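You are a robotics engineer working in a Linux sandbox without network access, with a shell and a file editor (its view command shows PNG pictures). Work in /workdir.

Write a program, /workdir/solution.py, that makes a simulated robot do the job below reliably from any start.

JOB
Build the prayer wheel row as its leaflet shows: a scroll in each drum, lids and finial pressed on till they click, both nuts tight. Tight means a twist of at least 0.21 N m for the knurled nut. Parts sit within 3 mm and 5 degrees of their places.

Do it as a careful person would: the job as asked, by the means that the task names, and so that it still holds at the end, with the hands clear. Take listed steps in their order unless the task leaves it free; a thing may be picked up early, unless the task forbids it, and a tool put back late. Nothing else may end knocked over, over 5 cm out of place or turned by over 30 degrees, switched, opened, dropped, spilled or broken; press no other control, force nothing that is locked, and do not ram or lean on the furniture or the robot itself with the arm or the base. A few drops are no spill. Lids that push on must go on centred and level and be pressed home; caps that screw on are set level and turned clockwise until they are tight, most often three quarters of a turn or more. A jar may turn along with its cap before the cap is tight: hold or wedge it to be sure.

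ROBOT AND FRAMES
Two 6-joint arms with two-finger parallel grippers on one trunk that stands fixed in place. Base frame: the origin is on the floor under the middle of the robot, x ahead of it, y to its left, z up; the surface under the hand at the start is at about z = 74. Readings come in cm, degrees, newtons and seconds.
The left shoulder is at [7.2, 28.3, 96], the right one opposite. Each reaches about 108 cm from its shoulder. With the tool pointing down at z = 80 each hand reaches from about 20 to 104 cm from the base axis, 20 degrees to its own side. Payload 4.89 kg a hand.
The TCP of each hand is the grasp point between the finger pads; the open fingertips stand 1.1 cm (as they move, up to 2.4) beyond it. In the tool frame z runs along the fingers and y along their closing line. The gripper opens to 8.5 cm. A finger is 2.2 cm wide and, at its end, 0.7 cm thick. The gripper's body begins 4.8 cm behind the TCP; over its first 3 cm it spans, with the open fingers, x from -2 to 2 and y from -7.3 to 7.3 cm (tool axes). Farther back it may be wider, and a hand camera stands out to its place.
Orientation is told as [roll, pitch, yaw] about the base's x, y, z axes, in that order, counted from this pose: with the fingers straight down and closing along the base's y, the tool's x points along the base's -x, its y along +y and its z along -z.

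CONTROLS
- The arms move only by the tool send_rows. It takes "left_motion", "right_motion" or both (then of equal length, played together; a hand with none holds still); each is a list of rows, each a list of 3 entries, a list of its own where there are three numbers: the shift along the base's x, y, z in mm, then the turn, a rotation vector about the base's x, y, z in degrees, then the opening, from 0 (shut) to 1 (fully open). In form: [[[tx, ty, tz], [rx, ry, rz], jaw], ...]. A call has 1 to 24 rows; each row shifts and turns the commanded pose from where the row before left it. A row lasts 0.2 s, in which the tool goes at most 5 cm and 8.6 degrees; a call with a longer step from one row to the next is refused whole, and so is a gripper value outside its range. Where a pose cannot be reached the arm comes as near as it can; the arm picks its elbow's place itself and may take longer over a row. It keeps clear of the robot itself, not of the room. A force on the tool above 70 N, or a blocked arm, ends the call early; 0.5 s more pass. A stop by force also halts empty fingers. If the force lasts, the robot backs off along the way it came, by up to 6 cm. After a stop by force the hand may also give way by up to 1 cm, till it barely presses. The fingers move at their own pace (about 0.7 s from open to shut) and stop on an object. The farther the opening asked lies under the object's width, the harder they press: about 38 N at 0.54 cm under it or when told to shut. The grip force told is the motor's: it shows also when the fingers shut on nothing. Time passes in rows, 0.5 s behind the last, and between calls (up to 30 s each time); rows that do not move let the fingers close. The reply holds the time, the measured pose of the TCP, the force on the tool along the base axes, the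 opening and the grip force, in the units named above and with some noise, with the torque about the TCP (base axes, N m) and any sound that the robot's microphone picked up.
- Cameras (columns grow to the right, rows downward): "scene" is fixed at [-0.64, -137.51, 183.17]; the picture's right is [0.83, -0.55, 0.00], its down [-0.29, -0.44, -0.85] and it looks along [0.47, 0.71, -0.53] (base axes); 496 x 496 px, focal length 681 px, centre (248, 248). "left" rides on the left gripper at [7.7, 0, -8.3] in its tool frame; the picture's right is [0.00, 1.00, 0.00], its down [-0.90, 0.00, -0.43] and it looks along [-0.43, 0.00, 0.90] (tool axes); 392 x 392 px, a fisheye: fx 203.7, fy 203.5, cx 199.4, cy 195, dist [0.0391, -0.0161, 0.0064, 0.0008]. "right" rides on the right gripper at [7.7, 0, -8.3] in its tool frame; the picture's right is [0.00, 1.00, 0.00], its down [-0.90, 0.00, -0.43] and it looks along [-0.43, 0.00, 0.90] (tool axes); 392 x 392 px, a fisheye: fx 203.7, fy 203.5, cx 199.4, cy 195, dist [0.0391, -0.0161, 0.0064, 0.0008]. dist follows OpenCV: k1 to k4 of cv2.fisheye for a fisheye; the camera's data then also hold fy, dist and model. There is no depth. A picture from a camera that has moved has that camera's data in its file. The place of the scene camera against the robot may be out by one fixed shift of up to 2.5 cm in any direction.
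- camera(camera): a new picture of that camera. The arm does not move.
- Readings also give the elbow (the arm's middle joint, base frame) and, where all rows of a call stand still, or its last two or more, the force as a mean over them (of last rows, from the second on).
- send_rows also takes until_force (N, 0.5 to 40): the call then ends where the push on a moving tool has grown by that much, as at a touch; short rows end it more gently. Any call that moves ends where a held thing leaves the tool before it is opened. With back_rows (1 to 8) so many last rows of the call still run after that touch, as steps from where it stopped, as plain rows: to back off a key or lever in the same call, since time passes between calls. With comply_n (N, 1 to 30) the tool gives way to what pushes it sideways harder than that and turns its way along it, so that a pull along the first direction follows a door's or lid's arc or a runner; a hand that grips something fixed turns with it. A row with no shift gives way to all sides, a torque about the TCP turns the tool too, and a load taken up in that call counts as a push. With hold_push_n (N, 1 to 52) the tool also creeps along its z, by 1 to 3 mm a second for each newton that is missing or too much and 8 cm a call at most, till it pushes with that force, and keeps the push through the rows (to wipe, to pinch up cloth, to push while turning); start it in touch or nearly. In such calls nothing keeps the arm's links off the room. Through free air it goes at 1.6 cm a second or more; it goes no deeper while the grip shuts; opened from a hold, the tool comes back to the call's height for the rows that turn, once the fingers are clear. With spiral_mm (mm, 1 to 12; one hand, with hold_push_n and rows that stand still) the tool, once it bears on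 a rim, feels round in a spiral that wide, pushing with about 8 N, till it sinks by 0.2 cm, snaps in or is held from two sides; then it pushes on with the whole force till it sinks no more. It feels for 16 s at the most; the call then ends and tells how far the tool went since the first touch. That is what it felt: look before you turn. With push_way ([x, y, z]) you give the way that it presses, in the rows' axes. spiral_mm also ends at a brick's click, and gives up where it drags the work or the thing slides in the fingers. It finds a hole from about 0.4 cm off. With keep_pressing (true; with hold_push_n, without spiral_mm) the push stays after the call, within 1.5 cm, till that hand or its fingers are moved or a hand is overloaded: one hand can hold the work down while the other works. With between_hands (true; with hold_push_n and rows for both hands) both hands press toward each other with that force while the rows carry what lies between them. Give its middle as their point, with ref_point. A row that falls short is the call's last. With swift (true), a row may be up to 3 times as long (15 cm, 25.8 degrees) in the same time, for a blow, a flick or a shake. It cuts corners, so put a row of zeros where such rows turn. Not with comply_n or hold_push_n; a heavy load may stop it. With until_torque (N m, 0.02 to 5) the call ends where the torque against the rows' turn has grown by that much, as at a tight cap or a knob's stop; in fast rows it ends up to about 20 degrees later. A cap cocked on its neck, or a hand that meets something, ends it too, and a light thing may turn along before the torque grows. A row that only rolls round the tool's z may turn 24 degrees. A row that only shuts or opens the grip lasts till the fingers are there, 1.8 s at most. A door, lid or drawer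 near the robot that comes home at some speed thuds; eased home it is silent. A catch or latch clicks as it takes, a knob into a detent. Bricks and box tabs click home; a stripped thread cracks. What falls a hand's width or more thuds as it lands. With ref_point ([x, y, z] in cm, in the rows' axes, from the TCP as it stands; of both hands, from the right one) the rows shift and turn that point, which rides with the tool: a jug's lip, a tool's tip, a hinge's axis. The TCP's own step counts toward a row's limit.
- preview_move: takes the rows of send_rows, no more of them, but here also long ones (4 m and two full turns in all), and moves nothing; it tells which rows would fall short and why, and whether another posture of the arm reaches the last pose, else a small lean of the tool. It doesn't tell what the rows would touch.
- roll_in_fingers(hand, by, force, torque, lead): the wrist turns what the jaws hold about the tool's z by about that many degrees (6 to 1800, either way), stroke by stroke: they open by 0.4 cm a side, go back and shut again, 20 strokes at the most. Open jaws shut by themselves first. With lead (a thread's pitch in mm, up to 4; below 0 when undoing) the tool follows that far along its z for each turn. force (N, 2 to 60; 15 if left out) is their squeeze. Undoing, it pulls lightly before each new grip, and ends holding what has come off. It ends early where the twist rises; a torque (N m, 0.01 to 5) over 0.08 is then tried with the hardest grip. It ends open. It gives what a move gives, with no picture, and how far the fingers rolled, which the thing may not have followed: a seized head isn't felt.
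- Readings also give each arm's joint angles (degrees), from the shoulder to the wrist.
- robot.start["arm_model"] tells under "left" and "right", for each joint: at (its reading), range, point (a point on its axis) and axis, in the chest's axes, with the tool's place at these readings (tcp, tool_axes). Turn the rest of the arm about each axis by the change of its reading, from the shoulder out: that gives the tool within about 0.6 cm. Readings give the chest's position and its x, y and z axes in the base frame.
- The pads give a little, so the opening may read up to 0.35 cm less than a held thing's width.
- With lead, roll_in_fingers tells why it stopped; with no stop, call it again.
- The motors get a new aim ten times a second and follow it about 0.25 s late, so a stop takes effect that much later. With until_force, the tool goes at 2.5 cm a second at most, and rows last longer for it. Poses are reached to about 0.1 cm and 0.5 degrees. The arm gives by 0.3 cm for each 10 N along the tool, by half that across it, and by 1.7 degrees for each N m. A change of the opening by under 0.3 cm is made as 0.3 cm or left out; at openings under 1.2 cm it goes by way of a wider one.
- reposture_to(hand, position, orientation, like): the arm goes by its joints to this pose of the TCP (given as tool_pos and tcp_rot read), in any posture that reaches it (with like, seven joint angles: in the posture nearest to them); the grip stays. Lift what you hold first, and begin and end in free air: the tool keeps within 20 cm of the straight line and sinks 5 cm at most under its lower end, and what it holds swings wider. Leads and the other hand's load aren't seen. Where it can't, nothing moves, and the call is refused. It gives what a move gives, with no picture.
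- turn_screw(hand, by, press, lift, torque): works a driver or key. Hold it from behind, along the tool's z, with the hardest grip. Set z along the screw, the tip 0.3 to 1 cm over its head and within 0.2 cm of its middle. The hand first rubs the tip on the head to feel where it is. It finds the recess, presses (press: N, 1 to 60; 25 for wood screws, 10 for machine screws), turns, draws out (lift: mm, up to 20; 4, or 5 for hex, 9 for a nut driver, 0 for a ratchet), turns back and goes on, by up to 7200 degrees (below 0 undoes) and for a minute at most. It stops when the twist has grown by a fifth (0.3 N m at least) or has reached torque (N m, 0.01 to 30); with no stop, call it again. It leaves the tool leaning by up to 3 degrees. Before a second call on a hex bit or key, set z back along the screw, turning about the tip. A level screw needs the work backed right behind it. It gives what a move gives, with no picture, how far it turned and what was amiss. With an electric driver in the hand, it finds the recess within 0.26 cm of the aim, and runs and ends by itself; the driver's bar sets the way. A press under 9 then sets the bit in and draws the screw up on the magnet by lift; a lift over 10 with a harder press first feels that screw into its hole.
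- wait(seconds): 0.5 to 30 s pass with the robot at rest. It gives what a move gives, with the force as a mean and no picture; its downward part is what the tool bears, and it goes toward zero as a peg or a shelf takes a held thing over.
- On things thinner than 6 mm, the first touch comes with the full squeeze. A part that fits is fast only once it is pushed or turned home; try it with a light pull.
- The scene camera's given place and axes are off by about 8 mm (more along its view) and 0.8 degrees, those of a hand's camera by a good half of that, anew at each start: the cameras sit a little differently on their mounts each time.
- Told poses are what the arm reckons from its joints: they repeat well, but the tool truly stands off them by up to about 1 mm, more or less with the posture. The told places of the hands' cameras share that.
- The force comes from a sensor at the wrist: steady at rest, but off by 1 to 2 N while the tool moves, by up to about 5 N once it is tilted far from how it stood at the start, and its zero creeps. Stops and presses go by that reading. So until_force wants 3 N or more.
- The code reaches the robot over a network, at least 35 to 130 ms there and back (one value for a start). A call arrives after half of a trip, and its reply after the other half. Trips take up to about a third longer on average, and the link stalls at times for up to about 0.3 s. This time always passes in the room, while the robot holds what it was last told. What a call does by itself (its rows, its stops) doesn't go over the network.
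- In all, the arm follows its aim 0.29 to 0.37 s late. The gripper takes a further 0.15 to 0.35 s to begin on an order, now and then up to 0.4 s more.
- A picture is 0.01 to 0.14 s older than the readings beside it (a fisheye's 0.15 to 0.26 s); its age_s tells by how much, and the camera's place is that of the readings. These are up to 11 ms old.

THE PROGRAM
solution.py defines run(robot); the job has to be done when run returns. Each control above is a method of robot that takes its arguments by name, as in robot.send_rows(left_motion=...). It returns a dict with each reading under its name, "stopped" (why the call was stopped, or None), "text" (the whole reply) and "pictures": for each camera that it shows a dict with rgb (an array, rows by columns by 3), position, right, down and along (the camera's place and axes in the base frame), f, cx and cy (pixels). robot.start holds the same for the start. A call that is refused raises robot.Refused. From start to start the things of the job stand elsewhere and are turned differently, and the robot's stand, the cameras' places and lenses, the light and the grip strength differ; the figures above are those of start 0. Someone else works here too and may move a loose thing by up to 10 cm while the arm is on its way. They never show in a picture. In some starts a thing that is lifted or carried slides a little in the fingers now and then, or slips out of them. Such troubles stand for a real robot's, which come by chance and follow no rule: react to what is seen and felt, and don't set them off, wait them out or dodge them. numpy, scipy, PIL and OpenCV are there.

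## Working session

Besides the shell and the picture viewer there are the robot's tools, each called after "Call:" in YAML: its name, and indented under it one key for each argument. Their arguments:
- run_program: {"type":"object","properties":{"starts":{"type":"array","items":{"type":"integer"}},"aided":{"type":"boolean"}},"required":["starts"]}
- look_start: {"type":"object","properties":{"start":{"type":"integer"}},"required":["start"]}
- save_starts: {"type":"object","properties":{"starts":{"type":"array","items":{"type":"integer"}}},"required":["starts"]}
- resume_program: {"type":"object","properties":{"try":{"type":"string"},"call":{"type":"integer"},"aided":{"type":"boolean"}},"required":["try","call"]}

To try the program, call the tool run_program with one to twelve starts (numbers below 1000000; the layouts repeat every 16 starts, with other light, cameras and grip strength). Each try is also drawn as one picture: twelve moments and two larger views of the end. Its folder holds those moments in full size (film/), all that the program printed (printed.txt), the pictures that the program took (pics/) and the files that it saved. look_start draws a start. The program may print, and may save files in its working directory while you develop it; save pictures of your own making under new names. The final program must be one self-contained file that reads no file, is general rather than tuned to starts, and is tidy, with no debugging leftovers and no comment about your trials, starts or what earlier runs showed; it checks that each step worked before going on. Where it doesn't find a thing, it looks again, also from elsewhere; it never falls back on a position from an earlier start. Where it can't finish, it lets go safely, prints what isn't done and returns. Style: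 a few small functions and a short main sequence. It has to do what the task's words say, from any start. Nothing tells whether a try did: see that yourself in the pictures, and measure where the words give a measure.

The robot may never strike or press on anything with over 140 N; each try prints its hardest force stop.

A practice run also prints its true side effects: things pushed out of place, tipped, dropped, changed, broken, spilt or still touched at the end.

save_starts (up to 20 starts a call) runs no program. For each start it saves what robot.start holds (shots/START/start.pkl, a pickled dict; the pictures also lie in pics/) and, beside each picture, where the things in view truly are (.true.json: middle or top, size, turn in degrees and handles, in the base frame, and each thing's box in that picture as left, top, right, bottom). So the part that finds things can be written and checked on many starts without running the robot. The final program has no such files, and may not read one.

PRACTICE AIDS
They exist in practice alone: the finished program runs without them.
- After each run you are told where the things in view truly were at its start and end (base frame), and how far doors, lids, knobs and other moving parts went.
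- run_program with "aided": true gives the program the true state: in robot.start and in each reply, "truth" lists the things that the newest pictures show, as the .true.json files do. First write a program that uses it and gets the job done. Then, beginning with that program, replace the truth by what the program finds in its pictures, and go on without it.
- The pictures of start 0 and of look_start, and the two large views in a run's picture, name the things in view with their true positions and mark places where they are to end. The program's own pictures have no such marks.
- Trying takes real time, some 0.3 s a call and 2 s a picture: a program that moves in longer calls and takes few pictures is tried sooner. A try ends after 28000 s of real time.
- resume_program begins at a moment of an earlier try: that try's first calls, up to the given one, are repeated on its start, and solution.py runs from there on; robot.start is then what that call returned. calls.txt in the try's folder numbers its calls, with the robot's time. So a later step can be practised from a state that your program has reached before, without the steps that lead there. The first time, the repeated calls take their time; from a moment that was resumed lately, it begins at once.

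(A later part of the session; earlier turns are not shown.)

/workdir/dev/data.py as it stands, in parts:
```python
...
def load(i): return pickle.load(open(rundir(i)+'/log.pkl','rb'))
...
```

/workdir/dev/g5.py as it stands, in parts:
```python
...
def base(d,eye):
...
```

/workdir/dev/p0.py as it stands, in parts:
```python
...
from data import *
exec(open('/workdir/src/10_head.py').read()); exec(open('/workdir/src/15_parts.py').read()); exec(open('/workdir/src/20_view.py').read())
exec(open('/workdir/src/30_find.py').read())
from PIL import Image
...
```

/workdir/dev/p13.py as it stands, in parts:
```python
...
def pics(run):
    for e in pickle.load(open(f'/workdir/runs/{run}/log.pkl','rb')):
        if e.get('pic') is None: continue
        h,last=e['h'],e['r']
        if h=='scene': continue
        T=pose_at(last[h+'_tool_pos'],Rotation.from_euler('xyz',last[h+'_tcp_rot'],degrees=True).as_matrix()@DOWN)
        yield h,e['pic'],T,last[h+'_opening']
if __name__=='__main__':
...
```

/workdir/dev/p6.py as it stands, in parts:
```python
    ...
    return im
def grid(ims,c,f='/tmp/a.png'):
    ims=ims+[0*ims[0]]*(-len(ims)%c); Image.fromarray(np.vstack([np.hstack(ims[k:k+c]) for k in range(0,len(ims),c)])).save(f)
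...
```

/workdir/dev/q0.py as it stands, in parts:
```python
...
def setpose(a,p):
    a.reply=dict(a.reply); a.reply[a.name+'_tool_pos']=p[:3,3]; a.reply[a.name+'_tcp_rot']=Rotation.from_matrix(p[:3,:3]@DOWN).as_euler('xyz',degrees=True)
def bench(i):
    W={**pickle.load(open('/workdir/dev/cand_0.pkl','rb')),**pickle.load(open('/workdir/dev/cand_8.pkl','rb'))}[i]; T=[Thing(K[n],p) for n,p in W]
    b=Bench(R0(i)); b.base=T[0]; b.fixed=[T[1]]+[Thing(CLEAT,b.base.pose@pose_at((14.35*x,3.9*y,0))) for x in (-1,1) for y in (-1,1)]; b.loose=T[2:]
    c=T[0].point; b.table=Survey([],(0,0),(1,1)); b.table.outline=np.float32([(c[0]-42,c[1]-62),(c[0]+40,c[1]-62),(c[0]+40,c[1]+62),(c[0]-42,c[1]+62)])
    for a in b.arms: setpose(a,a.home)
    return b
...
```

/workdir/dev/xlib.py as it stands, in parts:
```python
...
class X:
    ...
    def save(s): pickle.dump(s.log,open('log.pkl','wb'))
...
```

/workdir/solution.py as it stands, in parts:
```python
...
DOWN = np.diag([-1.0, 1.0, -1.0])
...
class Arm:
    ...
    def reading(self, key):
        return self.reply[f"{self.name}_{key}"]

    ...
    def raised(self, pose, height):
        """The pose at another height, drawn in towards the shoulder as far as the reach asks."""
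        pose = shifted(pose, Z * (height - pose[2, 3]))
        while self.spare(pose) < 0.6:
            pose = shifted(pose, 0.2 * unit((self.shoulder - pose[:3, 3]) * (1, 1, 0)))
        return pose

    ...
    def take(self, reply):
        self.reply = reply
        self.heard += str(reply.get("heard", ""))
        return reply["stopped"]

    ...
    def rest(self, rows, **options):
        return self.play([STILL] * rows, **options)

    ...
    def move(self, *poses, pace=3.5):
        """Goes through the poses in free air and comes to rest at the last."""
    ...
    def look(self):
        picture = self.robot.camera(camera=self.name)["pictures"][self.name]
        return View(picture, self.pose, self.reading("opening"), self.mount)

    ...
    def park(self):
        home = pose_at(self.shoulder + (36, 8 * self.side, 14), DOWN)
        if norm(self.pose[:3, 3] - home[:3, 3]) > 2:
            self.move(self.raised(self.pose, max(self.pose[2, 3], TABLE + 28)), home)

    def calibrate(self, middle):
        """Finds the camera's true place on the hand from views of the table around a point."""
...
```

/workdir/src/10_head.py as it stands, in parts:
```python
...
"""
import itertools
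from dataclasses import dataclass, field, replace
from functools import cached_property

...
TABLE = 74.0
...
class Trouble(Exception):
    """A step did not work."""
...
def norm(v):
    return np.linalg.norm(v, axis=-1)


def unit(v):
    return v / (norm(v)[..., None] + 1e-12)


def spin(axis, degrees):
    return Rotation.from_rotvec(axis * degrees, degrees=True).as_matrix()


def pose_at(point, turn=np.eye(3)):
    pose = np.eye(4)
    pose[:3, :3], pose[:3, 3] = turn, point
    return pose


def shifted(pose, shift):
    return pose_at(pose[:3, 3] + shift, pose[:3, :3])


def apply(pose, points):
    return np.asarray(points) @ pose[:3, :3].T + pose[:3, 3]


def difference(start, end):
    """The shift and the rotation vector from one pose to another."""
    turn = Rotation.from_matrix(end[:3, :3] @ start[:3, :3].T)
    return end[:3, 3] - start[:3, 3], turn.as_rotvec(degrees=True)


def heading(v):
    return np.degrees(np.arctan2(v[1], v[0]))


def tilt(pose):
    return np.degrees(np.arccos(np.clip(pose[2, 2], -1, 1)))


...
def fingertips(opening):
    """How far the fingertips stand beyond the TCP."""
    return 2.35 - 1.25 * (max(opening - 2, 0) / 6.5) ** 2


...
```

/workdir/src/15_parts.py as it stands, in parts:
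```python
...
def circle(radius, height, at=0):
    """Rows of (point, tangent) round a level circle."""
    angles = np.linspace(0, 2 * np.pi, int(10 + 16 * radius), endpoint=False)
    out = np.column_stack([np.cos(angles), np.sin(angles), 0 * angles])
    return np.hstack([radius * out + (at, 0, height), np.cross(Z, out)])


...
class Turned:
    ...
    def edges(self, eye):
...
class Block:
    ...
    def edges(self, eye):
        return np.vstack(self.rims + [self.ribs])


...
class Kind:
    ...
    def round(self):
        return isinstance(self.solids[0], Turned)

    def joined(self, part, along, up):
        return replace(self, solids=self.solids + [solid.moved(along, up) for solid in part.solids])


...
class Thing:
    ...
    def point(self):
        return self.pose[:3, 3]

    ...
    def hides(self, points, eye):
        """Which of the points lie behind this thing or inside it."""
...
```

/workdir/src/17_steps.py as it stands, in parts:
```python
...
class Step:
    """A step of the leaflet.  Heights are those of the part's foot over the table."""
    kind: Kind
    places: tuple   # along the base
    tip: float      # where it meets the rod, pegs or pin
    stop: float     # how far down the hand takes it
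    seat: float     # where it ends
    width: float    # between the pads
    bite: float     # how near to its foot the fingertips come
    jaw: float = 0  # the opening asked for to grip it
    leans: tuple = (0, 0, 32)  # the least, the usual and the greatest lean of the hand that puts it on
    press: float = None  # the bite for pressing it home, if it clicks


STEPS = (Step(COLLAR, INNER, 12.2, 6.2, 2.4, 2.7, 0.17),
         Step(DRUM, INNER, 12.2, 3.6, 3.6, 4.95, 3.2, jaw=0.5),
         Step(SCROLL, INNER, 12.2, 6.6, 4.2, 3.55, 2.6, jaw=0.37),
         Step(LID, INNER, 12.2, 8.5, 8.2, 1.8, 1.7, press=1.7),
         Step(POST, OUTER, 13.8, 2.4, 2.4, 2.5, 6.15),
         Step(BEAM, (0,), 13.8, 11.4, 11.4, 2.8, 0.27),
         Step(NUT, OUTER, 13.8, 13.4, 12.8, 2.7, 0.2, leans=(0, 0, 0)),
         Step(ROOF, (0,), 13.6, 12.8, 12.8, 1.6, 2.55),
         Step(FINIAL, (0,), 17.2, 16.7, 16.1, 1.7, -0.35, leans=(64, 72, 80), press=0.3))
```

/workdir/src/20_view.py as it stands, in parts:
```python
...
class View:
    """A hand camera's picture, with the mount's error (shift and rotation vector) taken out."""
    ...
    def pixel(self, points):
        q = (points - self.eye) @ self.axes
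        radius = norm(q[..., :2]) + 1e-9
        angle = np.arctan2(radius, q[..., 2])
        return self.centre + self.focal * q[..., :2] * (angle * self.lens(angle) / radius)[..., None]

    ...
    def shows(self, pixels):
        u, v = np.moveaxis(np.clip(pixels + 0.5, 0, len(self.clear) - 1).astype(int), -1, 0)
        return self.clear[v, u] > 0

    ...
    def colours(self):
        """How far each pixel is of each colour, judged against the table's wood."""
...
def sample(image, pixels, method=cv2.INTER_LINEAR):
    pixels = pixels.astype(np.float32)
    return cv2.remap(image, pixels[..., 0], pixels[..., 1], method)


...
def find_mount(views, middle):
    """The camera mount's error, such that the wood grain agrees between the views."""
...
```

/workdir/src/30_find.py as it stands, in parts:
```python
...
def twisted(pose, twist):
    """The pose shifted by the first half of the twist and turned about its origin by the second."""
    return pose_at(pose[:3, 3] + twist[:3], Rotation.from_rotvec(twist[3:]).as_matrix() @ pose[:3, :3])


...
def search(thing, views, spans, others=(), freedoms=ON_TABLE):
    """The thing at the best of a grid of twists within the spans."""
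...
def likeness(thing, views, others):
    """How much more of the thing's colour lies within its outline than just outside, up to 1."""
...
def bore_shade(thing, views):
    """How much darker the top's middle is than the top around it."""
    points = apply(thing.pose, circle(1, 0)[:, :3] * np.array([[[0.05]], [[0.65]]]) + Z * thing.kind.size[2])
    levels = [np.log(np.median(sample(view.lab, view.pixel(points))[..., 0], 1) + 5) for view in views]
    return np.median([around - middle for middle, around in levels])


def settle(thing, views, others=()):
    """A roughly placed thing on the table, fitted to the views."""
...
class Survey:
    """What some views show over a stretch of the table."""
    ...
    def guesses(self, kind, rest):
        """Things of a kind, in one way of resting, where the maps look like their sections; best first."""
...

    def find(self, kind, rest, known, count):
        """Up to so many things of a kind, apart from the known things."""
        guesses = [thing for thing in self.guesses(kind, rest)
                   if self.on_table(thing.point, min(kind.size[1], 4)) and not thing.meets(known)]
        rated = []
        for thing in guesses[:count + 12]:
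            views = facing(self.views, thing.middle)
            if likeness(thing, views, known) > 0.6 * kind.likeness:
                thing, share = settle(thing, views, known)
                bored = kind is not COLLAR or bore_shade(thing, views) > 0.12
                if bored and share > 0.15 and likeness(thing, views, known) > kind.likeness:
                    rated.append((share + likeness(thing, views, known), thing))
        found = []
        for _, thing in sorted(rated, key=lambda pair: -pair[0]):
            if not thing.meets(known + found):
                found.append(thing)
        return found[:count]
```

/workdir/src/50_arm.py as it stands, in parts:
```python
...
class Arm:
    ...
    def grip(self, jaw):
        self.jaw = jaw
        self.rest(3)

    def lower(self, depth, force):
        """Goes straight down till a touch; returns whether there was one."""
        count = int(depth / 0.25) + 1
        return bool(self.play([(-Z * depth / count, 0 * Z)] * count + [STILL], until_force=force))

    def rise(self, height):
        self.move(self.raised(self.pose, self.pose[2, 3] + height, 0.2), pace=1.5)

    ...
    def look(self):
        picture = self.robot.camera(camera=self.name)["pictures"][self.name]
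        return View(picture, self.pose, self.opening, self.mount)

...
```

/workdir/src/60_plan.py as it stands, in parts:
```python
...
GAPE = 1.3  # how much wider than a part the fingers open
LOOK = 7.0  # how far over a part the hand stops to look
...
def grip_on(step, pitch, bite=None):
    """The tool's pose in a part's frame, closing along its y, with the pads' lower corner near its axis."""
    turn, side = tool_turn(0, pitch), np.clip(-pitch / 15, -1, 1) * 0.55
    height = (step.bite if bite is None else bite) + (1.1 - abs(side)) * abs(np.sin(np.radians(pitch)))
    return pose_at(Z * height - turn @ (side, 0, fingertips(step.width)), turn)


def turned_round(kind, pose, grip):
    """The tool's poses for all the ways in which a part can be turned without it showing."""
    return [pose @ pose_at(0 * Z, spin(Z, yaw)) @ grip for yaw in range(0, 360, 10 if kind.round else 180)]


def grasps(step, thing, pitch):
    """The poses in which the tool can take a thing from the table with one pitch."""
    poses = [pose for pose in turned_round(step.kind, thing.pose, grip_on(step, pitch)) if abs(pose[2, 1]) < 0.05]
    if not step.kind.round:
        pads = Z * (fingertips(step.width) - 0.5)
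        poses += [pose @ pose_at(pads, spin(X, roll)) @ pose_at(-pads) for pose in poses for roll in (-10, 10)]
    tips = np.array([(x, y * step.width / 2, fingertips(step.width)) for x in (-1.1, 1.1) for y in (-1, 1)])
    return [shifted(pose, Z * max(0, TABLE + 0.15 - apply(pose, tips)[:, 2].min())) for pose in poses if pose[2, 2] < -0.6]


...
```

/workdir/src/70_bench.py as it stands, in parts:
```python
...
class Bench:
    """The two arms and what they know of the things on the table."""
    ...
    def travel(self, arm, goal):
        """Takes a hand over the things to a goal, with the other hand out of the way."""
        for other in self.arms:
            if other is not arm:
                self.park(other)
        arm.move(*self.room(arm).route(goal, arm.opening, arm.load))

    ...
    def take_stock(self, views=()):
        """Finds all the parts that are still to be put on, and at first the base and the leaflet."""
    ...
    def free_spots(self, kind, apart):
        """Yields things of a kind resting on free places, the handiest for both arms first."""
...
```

```bash
cd /workdir; python - <<'E'
s=open('src/60_plan.py').read()
i=s.index('def grasps(')
s=s[:i]+'''def grasps(step, thing, pitch, skew=None):
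    """The poses in which the tool can take a thing from the table, or a lying finial askew."""
    if skew is not None:
        ground = thing.pose @ np.linalg.inv(thing.kind.rest)
        return [ground @ pose_at(X * 1.1, spin(Z, skew)) @ grip_on(step, pitch, 0.15)]
    poses = [pose for pose in turned_round(step.kind, thing.pose, grip_on(step, pitch)) if level(pose)]
    if not step.kind.round:
        pads = Z * (fingertips(step.width) - 0.5)
        poses += [pose @ pose_at(pads, spin(X, roll)) @ pose_at(-pads) for pose in poses for roll in (-10, 10)]
    tips = np.array([(x, y * step.width / 2, fingertips(step.width)) for x in (-1.1, 1.1) for y in (-1, 1)])
    return [shifted(pose, Z * max(0, TABLE + 0.15 - apply(pose, tips)[:, 2].min()))
            for pose in poses if pose[2, 2] < -0.55]


@dataclass
class Plan:
    arm: Arm
    thing: Thing
    opening: float
    pick: np.ndarray
    put: np.ndarray
    place: float = None  # none if the thing is only set down elsewhere


class Planner:
    """Chooses arm, part, grasp and place for a step."""

    def __init__(self, bench, step):
        self.bench, self.step, self.opening = bench, step, step.width + GAPE
        self.room, self.pick, self.put = cache(bench.room), cache(self.pick), cache(self.put)

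    def pick(self, arm, thing, pitch, skew=None):
        poses, room = grasps(self.step, thing, pitch, skew), self.room(arm, thing)
        cost, pose = room.best(filter(level, poses), self.gape(skew), LOOK)
        if pose is None:
            cost, pose = room.best(itertools.filterfalse(level, poses), self.gape(skew), LOOK)
            cost += 1
        return cost, pose

    def put(self, arm, place, pitch):
        step = self.step
        poses = turned_round(step.kind, self.bench.at(place, step.stop + 0.2), grip_on(step, pitch))
        return self.room(arm).best(poses, self.gape(), step.tip - step.stop + 2)

    def gape(self, skew=None):
        return self.step.width + GAPE + 2 * abs(np.sin(np.radians(skew or 0)))

    def direct(self, things, places):
        """The best plan that takes one of the things straight to one of the places."""
        best, leans = (np.inf, None), self.step.leans
        for lean, sign, arm, thing, place in itertools.product(leans, (1, -1), self.bench.arms, things, places):
            cost, pitch = leans.index(lean) / 2, sign * lean
            if cost + 1.1 < best[0] and self.pick(arm, thing, pitch)[0] < best[0]:
                (here, pick), (there, put) = self.pick(arm, thing, pitch), self.put(arm, place, pitch)
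                if cost + here + there < best[0]:
                    best = cost + here + there, Plan(arm, thing, self.gape(), pick, put, place)
        return best[1]

    def fetch(self, things, places):
        """A plan that sets one of the things down where it can be taken straight to one of the places."""
        kind, pitches = self.step.kind, sorted(range(-56, 57, 8), key=abs)
        skews = sorted(range(0, 360, 15), key=lambda skew: round(self.gape(skew), 2)) if kind is FINIAL else [None]
        for skew, pitch, thing, arm in itertools.product(skews, pitches, things, self.bench.arms):
            pick = self.pick(arm, thing, pitch, skew)[1]
            for moved in itertools.islice(self.bench.free_spots(kind, thing), 0 if pick is None else 24):
                poses = filter(level, grasps(self.step, moved, pitch, skew))
                _, put = self.room(arm, thing).best(poses, self.gape(skew), LOOK)
                if put is not None and self.direct([moved], places):
                    return Plan(arm, thing, self.gape(skew), pick, put)
        raise Trouble(f"no {kind.name} can be reached")
'''
s=s.replace('self.bench, self.step, self.opening = bench, step, step.width + GAPE','self.bench, self.step = bench, step')
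s=s.replace('def turned_round(','''def level(tool):
    """Whether the fingers' closing line is level."""
    return abs(tool[2, 1]) < 0.05


def turned_round(''')
open('src/60_plan.py','w').write(s)
def sub(f,a,b,n=1):
    s=open(f).read(); assert a in s,(f,a); open(f,'w').write(s.replace(a,b,n))
sub('src/10_head.py','import cached_property','import cache, cached_property')
sub('src/17_steps.py',"leans: tuple = (0, 0, 32)  # the least, the usual and the greatest lean of the hand that puts it on","leans: tuple = (0, 8, 16, 24, 32)  # of the hand that puts it on, the best first")
sub('src/17_steps.py',"leans=(0, 0, 0)","leans=(0,)")
sub('src/17_steps.py',"leans=(64, 72, 80)","leans=(72, 80, 64)")
f='src/30_find.py'
sub(f,"def find(self, kind, rest, known, count):","def find(self, kind, rest, known, count, hints=()):")
sub(f,"for thing in guesses[:count + 12]:","for thing in [*hints, *guesses[:count + 12]]:")
f='dev/q0.py'
sub(f,"""    try:
      for st""","""    try:
      st=STEPS[-1]; f=[t for t in b.loose if t.kind is FINIAL]; import copy; c=copy.copy(b); c.loose=f
      for s in STEPS[:-1]:
          for p in s.places: c.base=Thing(c.base.kind.joined(s.kind,p,s.seat),c.base.pose)
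      if not Planner(c,st).direct(f,(0,)):
          p=Planner(b,st).fetch(f,(0,)); H=np.linalg.inv(p.pick)@p.thing.pose; b.loose.remove(f[0]); b.loose.append(Thing(FINIAL,p.put@H)); out.append(f'EARLY {p.arm.name} lean {180-tilt(p.pick):.0f} open {p.opening:.1f} -> {b.loose[-1].point.round()}')
      for st""")
E
cd dev; export OMP_NUM_THREADS=1; (python q0.py 0 1 2 3 4 5 6 7 > /tmp/o1 2>&1 & python q0.py 8 9 10 11 12 13 14 15 > /tmp/o2 2>&1; wait); cat /tmp/o1 /tmp/o2
```

```text
0 10 colR8 lidL8 lidR8 lidL24 posR40* nutR24* rooR0v finR72
1 9 colL16 scrL40*v posR32 nutR0* rooR16v finL72
2 7 EARLY right lean 24 open 4.0 -> [52.  1. 75.] colL8 posL16 rooR16v finR72
3 9 EARLY left lean 0 open 3.0 -> [55.  1. 75.] druL8 scrL16 posL8 beaR10 nutR0* rooR0v finR72
4 8 colR16 scrL8 scrR16 lidL8 lidL16 nutR8*v finR72
5 8 EARLY left lean 0 open 3.0 -> [55.  7. 75.] lidL8 posL16 nutR24* rooR16v finR72
6 8 druL8 scrR16 scrL24 lidL8 lidL16 lidL24 posR8 nutR8* finR72
7 8 EARLY left lean 16 open 4.0 -> [55.  1. 75.] druL8 scrL8 lidL32 posL16 nutR8* rooR8 finR72
8 10 scrL8 scrL8 lidL8 posR16 nutR8* rooR0v finL72
9 8 EARLY right lean 0 open 3.0 -> [61. -5. 75.] colL8 druL8 scrL8 scrL16 scrL24 lidL8 lidL16 posR24 nutR8*v rooR0v finR72
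10 9 EARLY right lean 48 open 4.0 -> [49. -2. 75.] colL8 druL8 druL24 scrL8 scrR16 lidL8 lidL16 posR8 rooR0v finL72
11 9 scrL32v posR24 beaL8 nutR8* nutR24* rooR16v finR72
12 11 scrL24 lidL8 posR16 nutR16* nutR16* rooR0v finR72
13 9 EARLY left lean 0 open 3.0 -> [64.  1. 75.] colR8 druL8 scrL40* lidL8 posR24 nutR0* rooR8v finR72
14 7 EARLY left lean 24 open 3.0 -> [49. 10. 75.] scrL24 lidL16 posR16 posR32 beaR16 nutR0* rooL0v finR72
15 6 druR24 druR24 posR8 rooR0v finR72
```

```bash
cd /workdir; cat > src/80_job.py <<'E'


# ---------------------------------------------------------------- handling a part

def held_as(tool, thing):
    """The thing in the tool's frame, as the pads centre and align it."""
    pose = np.linalg.inv(tool) @ thing.pose
    return Thing(thing.kind, pose_at(pose[:3, 3] * (1, 0, 1), spin(Y, heading(pose[[2, 0], 2]))))


def carried(arm):
    return Thing(arm.load.kind, arm.pose @ arm.load.pose)


def foot_height(arm):
    return carried(arm).point[2] - TABLE


def check_grip(arm, step, slack=0.35):
    if not -0.35 < arm.opening - step.width < slack:
        raise Trouble(f"the {step.kind.name} is not in the fingers")


def let_go(arm, rise):
    arm.grip(min(1.0, (arm.opening + GAPE) / 8.5))
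    arm.load = None
    arm.rise(rise)


def look_at(bench, arm, thing):
    """Finds a loose thing anew from close by, also if it has been moved."""
    others = [other for other in bench.things if other is not thing]
    survey = Survey([arm.look()], thing.point[:2] - 28, thing.point[:2] + 28)
    found = survey.find(thing.kind, thing.kind.rest, others, 1, [thing])
    if not found:
        raise Trouble(f"the {thing.kind.name} is not where it was")
    bench.loose[bench.loose.index(thing)] = found[0]
    return found[0]


def pick_up(bench, step, plan):
    """Looks at the part from close by, grips it and lifts it; returns False if it has been moved."""
    arm = plan.arm
    arm.jaw = plan.opening / 8.5
    bench.travel(arm, shifted(plan.pick, Z * LOOK))
    thing = look_at(bench, arm, plan.thing)
    pick = thing.pose @ np.linalg.inv(plan.thing.pose) @ plan.pick
    if np.any(norm(np.array(difference(plan.pick, pick))) > (1, 10)):
        return False
    arm.move(shifted(pick, Z * (LOOK - 1)))
    if arm.lower(arm.pose[2, 3] - pick[2, 3], 6) and arm.pose[2, 3] > pick[2, 3] + 0.3:
        raise Trouble(f"the fingers met something on the way to the {step.kind.name}")
    arm.grip(step.jaw)
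    check_grip(arm, step, 2)
    bench.loose.remove(thing)
    arm.load = held_as(arm.pose, thing)
    views = [arm.look()]
    thing, share = fit(carried(arm), views, bench.things, ON_TABLE[:2], doubt=0.05)
    arm.load = held_as(arm.pose, thing)
    arm.rise(LOOK)
    return True


def set_down(bench, step, arm, pose):
    """Sets the held part down on the table, with the tool at about the given pose."""
    bench.travel(arm, shifted(pose, Z * LOOK))
    check_grip(arm, step, 2)
    arm.lower(LOOK + 0.5, 4)
    thing = carried(arm)
    let_go(arm, LOOK)
    yaw = heading(thing.pose[:, 2 if step.kind is FINIAL else 0])
    bench.loose.append(Thing(step.kind, pose_at((*thing.point[:2], TABLE), spin(Z, yaw)) @ step.kind.rest))
    look_at(bench, arm, bench.loose[-1])


def thread(bench, step, plan):
    """Brings the held part over its rod, pegs or pin and takes it down there."""
    arm = plan.arm
    yaw = round(heading(plan.put[:, 1]) - heading(bench.base.pose[:, 1]), -1)

    def tool_at(height):
        return bench.at(plan.place, height) @ pose_at(0 * Z, spin(Z, yaw)) @ np.linalg.inv(arm.load.pose)

    bench.travel(arm, tool_at(step.tip + 2))
    arm.move(tool_at(step.tip + 1))
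    check_grip(arm, step)
    views = [arm.look()]
    fit(carried(arm), views, [], ON_TABLE[:2], doubt=0.05)
    bench.base, share = fit(bench.base, views, [carried(arm)] + bench.loose, reaches=(3, 2, 1.5, 1.2), doubt=0.1)
    arm.move(tool_at(step.tip + 0.5))
    depth = step.stop - 0.4 * (step.stop < step.seat + 0.61)
    for _ in range(3):
        arm.lower(foot_height(arm) - depth, 5)
        if foot_height(arm) < step.stop + 0.25:
            return check_grip(arm, step)
        arm.rest(4, hold_push_n=8, spiral_mm=4, push_way=[0, 0, -1])
    raise Trouble(f"the {step.kind.name} does not go on")


def press_home(bench, step, arm, place):
    """Grips a part that sits on its place from above and presses it till it clicks."""
    poses = turned_round(step.kind, bench.at(place, step.seat + 0.3), grip_on(step, 0, step.press))
    for arm in sorted(bench.arms, key=lambda other: other is not arm):
        _, pose = bench.room(arm).best(poses, step.width + GAPE, LOOK)
        if pose is not None:
            break
    arm.jaw = (step.width + GAPE) / 8.5
    bench.travel(arm, shifted(pose, Z * LOOK))
    arm.move(shifted(pose, Z * 4))
    arm.lower(arm.pose[2, 3] - pose[2, 3], 6)
    arm.grip(step.jaw)
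    check_grip(arm, step)
    for force in (20, 35, 50):
        arm.rest(8, hold_push_n=force)
        if "snap" in arm.heard or "click" in arm.heard:
            break
    let_go(arm, LOOK)
    if not arm.heard:
        print(f"no click from the {step.kind.name}")


def screw_on(arm, step):
    for _ in range(6):
        stopped = arm.take(arm.robot.roll_in_fingers(hand=arm.name, by=720, force=20, torque=0.3, lead=1.0))
        if stopped:
            break


def put_on(bench, step, plan):
    arm = plan.arm
    for other in bench.arms:
        other.heard = ""
    thread(bench, step, plan)
    if step.kind is NUT:
        screw_on(arm, step)
    let_go(arm, step.tip + 2 - foot_height(arm))
    if step.press:
        press_home(bench, step, arm, plan.place)
    bench.base = Thing(bench.base.kind.joined(step.kind, plan.place, step.seat), bench.base.pose)
    bench.wanted[step.kind] -= 1


def carry_out(bench, step, places):
    """Does one step of the leaflet."""
    mishaps = 0
    while places:
        planner, things = Planner(bench, step), [thing for thing in bench.loose if thing.kind is step.kind]
        plan = planner.direct(things, places) or planner.fetch(things, places)
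        try:
            if not pick_up(bench, step, plan):
                mishaps += 1
            elif plan.place is None:
                set_down(bench, step, plan.arm, plan.put)
            else:
                put_on(bench, step, plan)
                places.remove(plan.place)
        except Trouble as trouble:
            print(f"{trouble}; trying again")
            mishaps += 1
            arm = plan.arm
            if arm.load and abs(arm.opening - step.width) < 0.35:
                arm.rise(max(1, step.tip + 2 - foot_height(arm)))
                set_down(bench, step, arm, plan.pick)
            else:
                let_go(arm, LOOK)
                bench.take_stock()
        if mishaps > 3:
            raise Trouble("too many mishaps")


def lay_out_finial(bench):
    """Moves the finial now if the finished row would be in the way of taking it."""
    later, step = copy.copy(bench), STEPS[-1]
    later.loose = [thing for thing in bench.loose if thing.kind is FINIAL]
    for earlier in STEPS[:-1]:
        for place in earlier.places:
            later.base = Thing(later.base.kind.joined(earlier.kind, place, earlier.seat), later.base.pose)
    if not Planner(later, step).direct(later.loose, step.places):
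        plan = Planner(bench, step).fetch(later.loose, step.places)
        if pick_up(bench, step, plan):
            set_down(bench, step, plan.arm, plan.put)


def run(robot):
    bench = Bench(robot)
    views = []
    for arm in bench.arms:
        bench.travel(arm, arm.raised(arm.pose, TABLE + 28))
        views += arm.calibrate(bench.middle + (10, 22 * arm.side, 0))
    bench.take_stock(views)
    lay_out_finial(bench)
    for step in STEPS:
        carry_out(bench, step, list(step.places))
    for arm in bench.arms:
        bench.park(arm)
E
sed -i 's/^import itertools/import copy\nimport itertools/' src/10_head.py
cat > dev/trace.py <<'E'


import pickle as _pk, traceback as _tb, sys as _sys, time as _time
_run = run
_ev = []
_L = None
def _note(s, end=' '): _ev.append(s + end)
def _r(v, n=2): return '(' + ','.join(f'{x:.{n}f}'.replace('0.', '.', 1) if abs(x) < 1 else f'{x:.{n}f}' for x in np.atleast_1d(v)) + ')'
_fit = fit
_fits = []
def fit(thing, views, others=(), *a, **k):
    new, sh = _fit(thing, views, others, *a, **k); who = _sys._getframe(1).f_code.co_name
    if who != 'settle':
        d, rv = difference(thing.pose, new.pose); d = d @ views[0].tool[:3, :3] if thing.kind.name != 'base' else d
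        _note(f"{who[:2]}.{thing.kind.name[:2]}{_r(d)}" + (f'{norm(rv):.1f}d' if norm(rv) > .05 else '') + f's{sh:.2f}')
        _fits.append((len(_L.log), who, thing.kind.name, thing.pose, new.pose))
    return new, sh
def _wrap(name, before=None, after=None, cls=None):
    f = getattr(cls, name) if cls else globals()[name]
    def g(*a, **k):
        if before: before(*a, **k)
        r = f(*a, **k)
        if after: after(r, *a, **k)
        return r
    if cls: setattr(cls, name, g)
    else: globals()[name] = g
_wrap('pick_up', lambda b, s, p: _note(f"\n#{len(_L.log)} {s.kind.name} {p.arm.name[0]} lean{180-tilt(p.pick):.0f} {_r(p.thing.point[:2],0)}->{p.place}"))
_wrap('look_at', None, lambda r, b, a, t: _note('look' + _r((r.point - t.point)[:2])))
_wrap('lower', None, lambda r, a, *x, **k: a.load and _note(f"{'T' if r else 'v'}{foot_height(a):.2f}"), Arm)
_wrap('grip', None, lambda r, a, j: a.reading('grip_force') > 10 and _note(f'g{a.opening:.2f}'), Arm)
_wrap('take_stock', None, lambda r, b, *x: _note(f'stock {len(b.loose)}/{sum(b.wanted.values())}'), Bench)
_print = print
def print(*a): _note('!! ' + ' '.join(map(str, a)) + ' !!')
class _Log:
    def __init__(s, r): s._r = r; s.start = r.start; s.Refused = r.Refused; s.log = [('start', {}, r.start)]
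    def __getattr__(s, n):
        f = getattr(s._r, n)
        def g(**k):
            try: rep = f(**k)
            except s.Refused as e:
                s.log.append((n, k, str(e))); raise
            s.log.append((n, k, rep))
            h = k.get('hand') or ('left' if 'left_motion' in k else 'right')
            if 'spiral_mm' in k: _note('SPIRAL' + _r(rep.get(f'the {h} tool went since the first touch', [9])))
            elif 'hold_push_n' in k: _note(f"push{k['hold_push_n']}@{rep[h+'_tool_pos'][2]:.2f}")
            if n == 'roll_in_fingers': _note(f"roll{rep['fingers rolled']:.0f}@{rep[h+'_tool_pos'][2]:.2f}" + (f"[{rep['stopped'][-22:]}]" if rep['stopped'] else ''))
            if rep.get('heard'): _note(f"<{rep['heard']}>")
            for key in rep:
                if 'out of reach' in key: _note('<REACH ' + str(rep[key])[:90] + '>')
            if n == 'send_rows' and rep['stopped'] and 'as much as was asked' not in rep['stopped']: _note('<' + rep['stopped'][:90] + '>')
            return rep
        return g
def run(robot):
    global _L
    _L = _Log(robot); t0 = _time.process_time()
    try: _run(_L)
    except Exception: _note('\n' + _tb.format_exc()[-900:]); _print('CRASH', _tb.format_exc()[-200:])
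    finally:
        _note(f"\nend t={[r for _, _, r in _L.log if isinstance(r, dict) and 'time' in r][-1]['time']} calls={len(_L.log)} cpu={_time.process_time()-t0:.0f}")
        _pk.dump(dict(log=_L.log, fits=_fits), open('log.pkl', 'wb')); open('trace.txt', 'w').write(''.join(_ev) + '\n')
        _print(*[e for e in _ev if e.startswith('!!')], _ev[-1].strip())
E
cat > build.sh <<'E'
#!/bin/sh
cd /workdir; cat src/*.py | python -c "
import sys,re; print(re.sub(r'\n{4,}','\n\n\n',sys.stdin.read()).rstrip())" > solution.py
[ "$1" = dev ] && cat dev/trace.py >> solution.py
python -c "import ast;ast.parse(open('/workdir/solution.py').read())"; wc -l solution.py
E
chmod +x build.sh; ./build.sh dev
```

```text
1246 solution.py
```

Call:
run_program:
  starts: [0]
  aided: true

```text
start 0: the program ran to its end; ended at 471 s after 191 calls; force stops 0; side effects: none; picture: runs/015_start0/film.png
truly, at the start (base frame, cm): bearing collar middle [83.1, 22.3, 74.6], turned 90.0 degrees; copper drum middle [67.7, 10.0, 76.6], turned -173.0 degrees; prayer scroll middle [70.1, 0.2, 75.9], turned 171.0 degrees; bearing collar middle [57.3, 16.8, 74.6], turned 70.0 degrees; copper drum middle [56.5, 32.0, 76.6], turned -101.0 degrees; prayer scroll middle [87.9, 32.5, 75.9], turned -80.0 degrees; bearing collar middle [75.1, -15.4, 74.6], turned -49.0 degrees; copper drum middle [80.8, 37.0, 76.6], turned 82.0 degrees; prayer scroll middle [91.0, 41.5, 75.9], turned 57.0 degrees; turned post middle [111.9, -32.3, 78.5], turned 88.0 degrees; turned post middle [92.8, -19.1, 78.5], turned -159.0 degrees; top beam middle [55.1, -8.7, 75.1], turned 125.0 degrees; ridged roof middle [87.8, -37.3, 76.2], turned -76.0 degrees; drum lid middle [93.9,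 -11.9, 75.4], turned 76.0 degrees; drum lid middle [97.6, 30.1, 75.4], turned -1.0 degrees; drum lid middle [101.9, 21.8, 75.4], turned -168.0 degrees
truly, at the end (base frame, cm): bearing collar middle [83.0, -2.0, 77.0], turned 69.0 degrees; copper drum middle [67.7, 10.0, 76.6], turned -173.0 degrees; prayer scroll middle [70.1, 0.2, 75.9], turned 171.0 degrees; bearing collar middle [82.9, 5.0, 77.0], turned 31.0 degrees; copper drum middle [56.5, 32.0, 76.6], turned -101.0 degrees; prayer scroll middle [87.9, 32.5, 75.9], turned -80.0 degrees; bearing collar middle [75.1, -15.4, 74.6], turned -49.0 degrees; copper drum middle [80.8, 37.0, 76.6], turned 82.0 degrees; prayer scroll middle [91.0, 41.5, 75.9], turned 57.0 degrees; turned post middle [111.9, -32.3, 78.5], turned 88.0 degrees; turned post middle [92.8, -19.1, 78.5], turned -159.0 degrees; top beam middle [55.1, -8.7, 75.1], turned 125.0 degrees; ridged roof middle [87.8, -37.3, 76.2], turned -76.0 degrees; drum lid middle [93.9, -11.9, 75.4], turned 76.0 degrees; drum lid middle [97.6, 30.1, 75.4], turned -1.0 degrees; drum lid middle [101.9, 21.8, 75.4], turned -168.0 degrees
CRASH (bench, step, list(step.places))
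    ~~~~~~~~~^^^^^^^^^^^^^^^^^^^^^^^^^^^^^^^^
  File "solution.py", line 1158, in carry_out
    raise Trouble("too many mishaps")
<run_path>.Trouble: too many mishaps

!! the collar is not where it was; trying again !!  !! the collar is not where it was; trying again !!  !! the collar is not where it was; trying again !!  !! the collar is not where it was; trying again !!  end t=471.2 calls=192 cpu=37
```

```bash
cd /workdir; cat runs/015_start0/trace.txt; ls runs/015_start0/pics | grep png | tr '\n' ' '
cat > dev/rep.py <<'E'
import sys,glob,pickle,time; sys.path.insert(0,'/workdir/dev')
from PIL import Image
def source(run=None):
    if run: return open(f'/workdir/runs/{run}/solution.py').read()
    return ''.join(open(f).read() for f in sorted(glob.glob('/workdir/src/*.py')))
class End(BaseException): pass
class Replay:
    class Refused(Exception): pass
    def __init__(s,run,stop=10**9):
        s.log=pickle.load(open(f'/workdir/runs/{run}/log.pkl','rb'))['log']; s.start=s.log[0][2]; s.i=0; s.stop=stop
    def __getattr__(s,n):
        def g(**k):
            s.i+=1
            if s.i>=min(len(s.log),s.stop) or s.log[s.i][0]!=n: raise End(s.i)
            if isinstance(s.log[s.i][2],str): raise s.Refused(s.log[s.i][2])
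            return s.log[s.i][2]
        return g
E
```

```text
stock 19/19 
#51 collar l lean0 (57,17)->7.0 look(-.01,.04) g2.75 pi.co(-.04,.07,.00)s0.33 th.co(.00,.02,.00)s0.33 th.ba(.17,.18,.00)1.5ds0.27 v6.16 
#70 collar l lean0 (83,22)->0 look(.02,.03) g2.79 pi.co(.01,.09,.00)s0.34 th.co(-.03,.02,.00)s0.37 th.ba(-.04,.02,.00)0.3ds0.35 v6.29 
#86 collar r lean8 (75,-16)->-7.0 !! the collar is not where it was; trying again !! stock 17/17 
#114 collar r lean8 (75,-16)->-7.0 !! the collar is not where it was; trying again !! stock 17/17 
#140 collar r lean8 (75,-16)->-7.0 !! the collar is not where it was; trying again !! stock 17/17 
#166 collar r lean8 (75,-16)->-7.0 !! the collar is not where it was; trying again !! stock 17/17 
Traceback (most recent call last):
  File "solution.py", line 1241, in run
    try: _run(_L)
         ~~~~^^^^
  File "solution.py", line 1183, in run
    carry_out(bench, step, list(step.places))
    ~~~~~~~~~^^^^^^^^^^^^^^^^^^^^^^^^^^^^^^^^
  File "solution.py", line 1158, in carry_out
    raise Trouble("too many mishaps")
<run_path>.Trouble: too many mishaps
 
end t=471.2 calls=192 cpu=37 
000_left.png 000_right.png 000_scene.png 005_left.png 008_left.png 010_left.png 013_left.png 015_left.png 018_left.png 025_right.png 027_right.png 030_right.png 032_right.png 035_right.png 037_right.png 043_left.png 045_left.png 048_left.png 050_left.png 057_right.png 059_right.png 062_right.png 064_right.png 071_left.png 077_left.png 082_left.png 091_left.png 097_left.png 101_left.png 114_right.png 121_left.png 123_left.png 126_left.png 128_left.png 134_right.png 136_right.png 138_right.png 140_right.png 144_right.png 151_left.png 153_left.png 155_left.png 157_left.png 163_right.png 165_right.png 168_right.png 170_right.png 173_right.png 180_left.png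 182_left.png 185_left.png 187_left.png 192_right.png 195_right.png 197_right.png 199_right.png 202_right.png 209_left.png 211_left.png 214_left.png 216_left.png 221_right.png 223_right.png 226_right.png 228_right.png 
```

```bash
cd /workdir/dev; cat > v.py <<'E'
from rep import *
exec(source())
def getlog(run): return pickle.load(open(f'/workdir/runs/{run}/log.pkl','rb'))
def grid(ims,c,f='/tmp/a.png'):
    ims=ims+[0*ims[0]]*(-len(ims)%c); Image.fromarray(np.vstack([np.hstack(ims[k:k+c]) for k in range(0,len(ims),c)])).save(f)
def overlay(v,t,half,n=300,others=(),col=(0,255,255),C=None):
    C=t.middle if C is None else C
    d=unit(C-v.eye); r=unit(np.cross(d,v.axes[:,1]))*-1; dn=np.cross(d,r)
    a=np.linspace(-half,half,n); g=C+a[None,:,None]*r+a[:,None,None]*dn
    im=sample(v.rgb,v.pixel(g),cv2.INTER_CUBIC).copy()
    if col is None: return im
    P=t.edges(v.eye)[0]; P=P[v.shows(v.pixel(P))]
    for o in others: P=P[~o.hides(P,v.eye)]
    q=P-v.eye; q=q*(norm(C-v.eye)/(q@d))[:,None]
    for u,w in zip(q@r,q@dn): cv2.circle(im,(int(round((u+half)/2/half*(n-1))),int(round((w+half)/2/half*(n-1)))),0 if n<350 else 1,col,-1)
    return im
def mounts(run):
    import os
    f=f'/workdir/runs/{run}/mounts.pkl'; L=getlog(run)
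    if 'mounts' in L: return L['mounts']
    if not os.path.exists(f):
        M={}
        for h in ('left','right'):
            V=[v for i,v in rawviews(L,{h:np.zeros(6)}) ][:6]; M[h]=find_mount(V,np.mean([v.tool[:3,3] for v in V],0))[0]
        pickle.dump(M,open(f,'wb'))
    return pickle.load(open(f,'rb'))
def rawviews(L,M):
    last=None
    for i,(n,k,r) in enumerate(L['log']):
        if n=='camera':
            h=k['camera']
            if h in M: yield i,View(r['pictures'][h],pose_at(last[h+'_tool_pos'],Rotation.from_euler('xyz',last[h+'_tcp_rot'],degrees=True).as_matrix()@DOWN),last[h+'_opening'],M[h])
        elif isinstance(r,dict): last=r
def allviews(run): return dict(rawviews(getlog(run),mounts(run)))
K={k.name:k for k in KIT+(BASE,LEAFLET)}
E
cat > /tmp/g.py <<'E'
import sys; sys.path.insert(0,'/workdir/dev')
from v import *
V=allviews('015_start0'); print(list(V)); F=getlog('015_start0')['fits']
ims=[]
for i,who,name,a,b in F[:6]:
    v=V[i-1]; ims.append(overlay(v,Thing(K[name],b),17 if name=='base' else 4,392))
i=min(k for k in V if k>86); v=V[i]; ims.append(v.rgb); ims.append(np.uint8(np.dstack([v.colours['gold']*255,v.colours['wood']*255,v.clear*255])))
grid(ims,4)
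t=Thing(COLLAR,pose_at((75.1,-15.4,74))); t,sh=settle(t,[v]); print(t.point,sh,likeness(t,[v],[]),bore_shade(t,[v]))
E
python /tmp/g.py
```

```text
[4, 6, 8, 10, 12, 14, 19, 21, 23, 25, 27, 29, 33, 35, 37, 39, 44, 46, 48, 50, 55, 60, 64, 71, 76, 80, 90, 96, 98, 100, 102, 107, 109, 111, 113, 116, 122, 124, 126, 128, 133, 135, 137, 139, 142, 148, 150, 152, 154, 159, 161, 163, 165, 168, 174, 176, 178, 180, 185, 187, 189, 191]
[ 75.05405224 -15.50834047  74.        ] 0.36705227733810286 0.89726583406016 0.061816216
```

View /tmp/a.png

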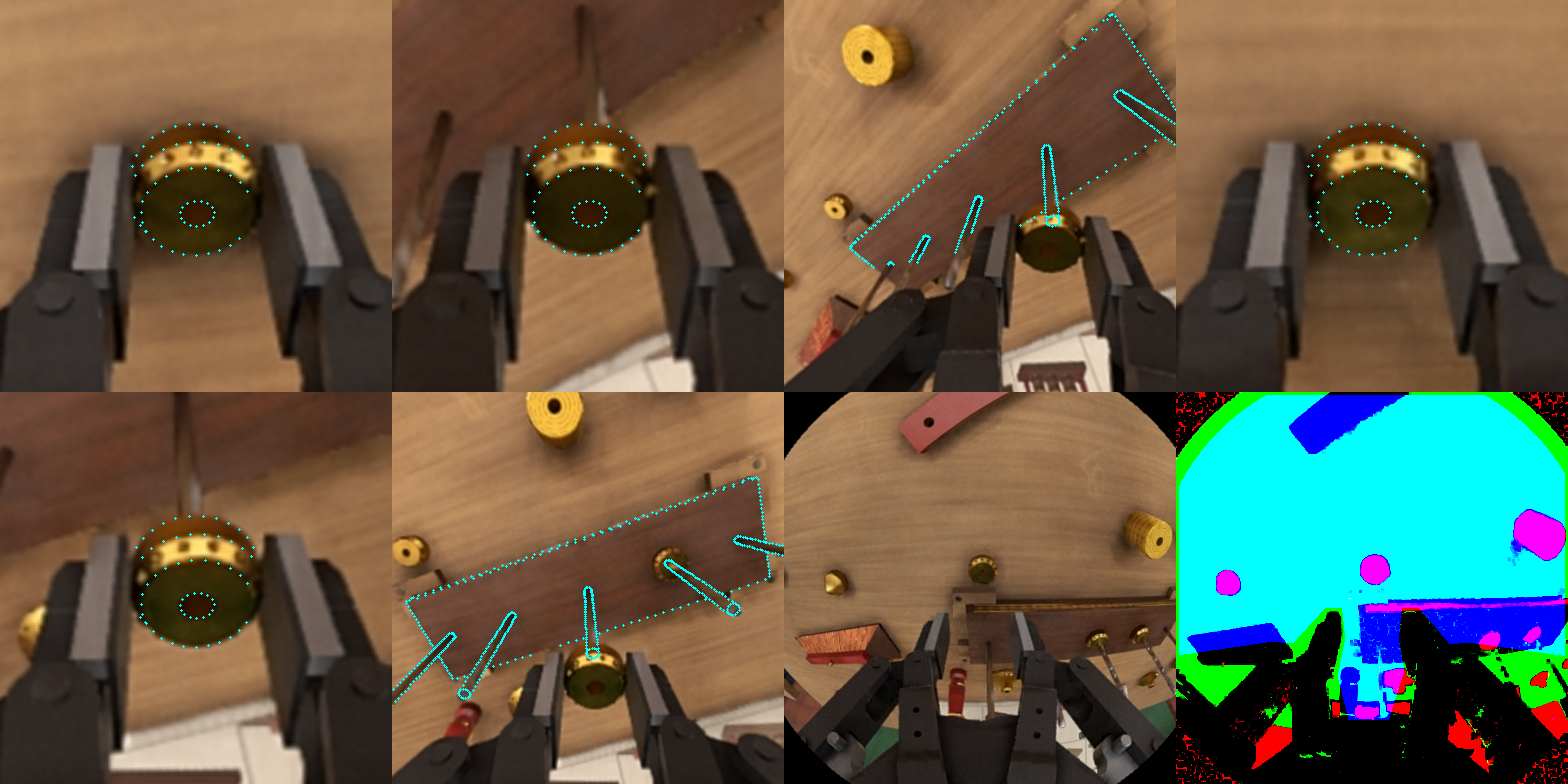

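```bash
cd /workdir/dev; cat > /tmp/g.py <<'E'
import sys; sys.path.insert(0,'/workdir/dev')
from v import *
V=allviews('015_start0'); F=getlog('015_start0')['fits']
ims=[]; b0=[f for f in F if f[2]=='base'][0][3]; print(b0[:2,3],heading(b0[:,0]))
for i,who,name,a,b in F[:6]:
    if name=='collar': c=Thing(COLLAR,b); continue
    v=V[i-1]; 
    for k in range(4):
        t=Thing(BASE,twisted(b0,np.random.randn(6)*(.1,.1,0,0,0,.004)*(k>0))); t0=time.time()
        t=search(t,[v],(0.25,0.25,0.012),[c]); t,sh=fit(t,[v],[c],reaches=(1.5,1.2)); print(t.point.round(2),round(heading(t.pose[:,0]),2),round(sh,2),round(time.time()-t0,2))
    ims.append(overlay(v,t,18,780,[c]))
grid(ims,2)
E
python /tmp/g.py
```

```text
[82.75318608 -2.17305777] 91.78273816464252
[82.92 -1.99 74.  ] 90.37 0.25 0.14
[82.92 -2.   74.  ] 90.43 0.25 0.04
[82.92 -2.   74.  ] 90.44 0.25 0.04
[82.91 -2.   74.  ] 90.54 0.24 0.04
[82.89 -1.98 74.  ] 90.07 0.35 0.05
[82.89 -1.98 74.  ] 90.07 0.34 0.05
[82.89 -1.97 74.  ] 90.05 0.35 0.05
[82.59 -1.89 74.  ] 91.38 0.22 0.05
```

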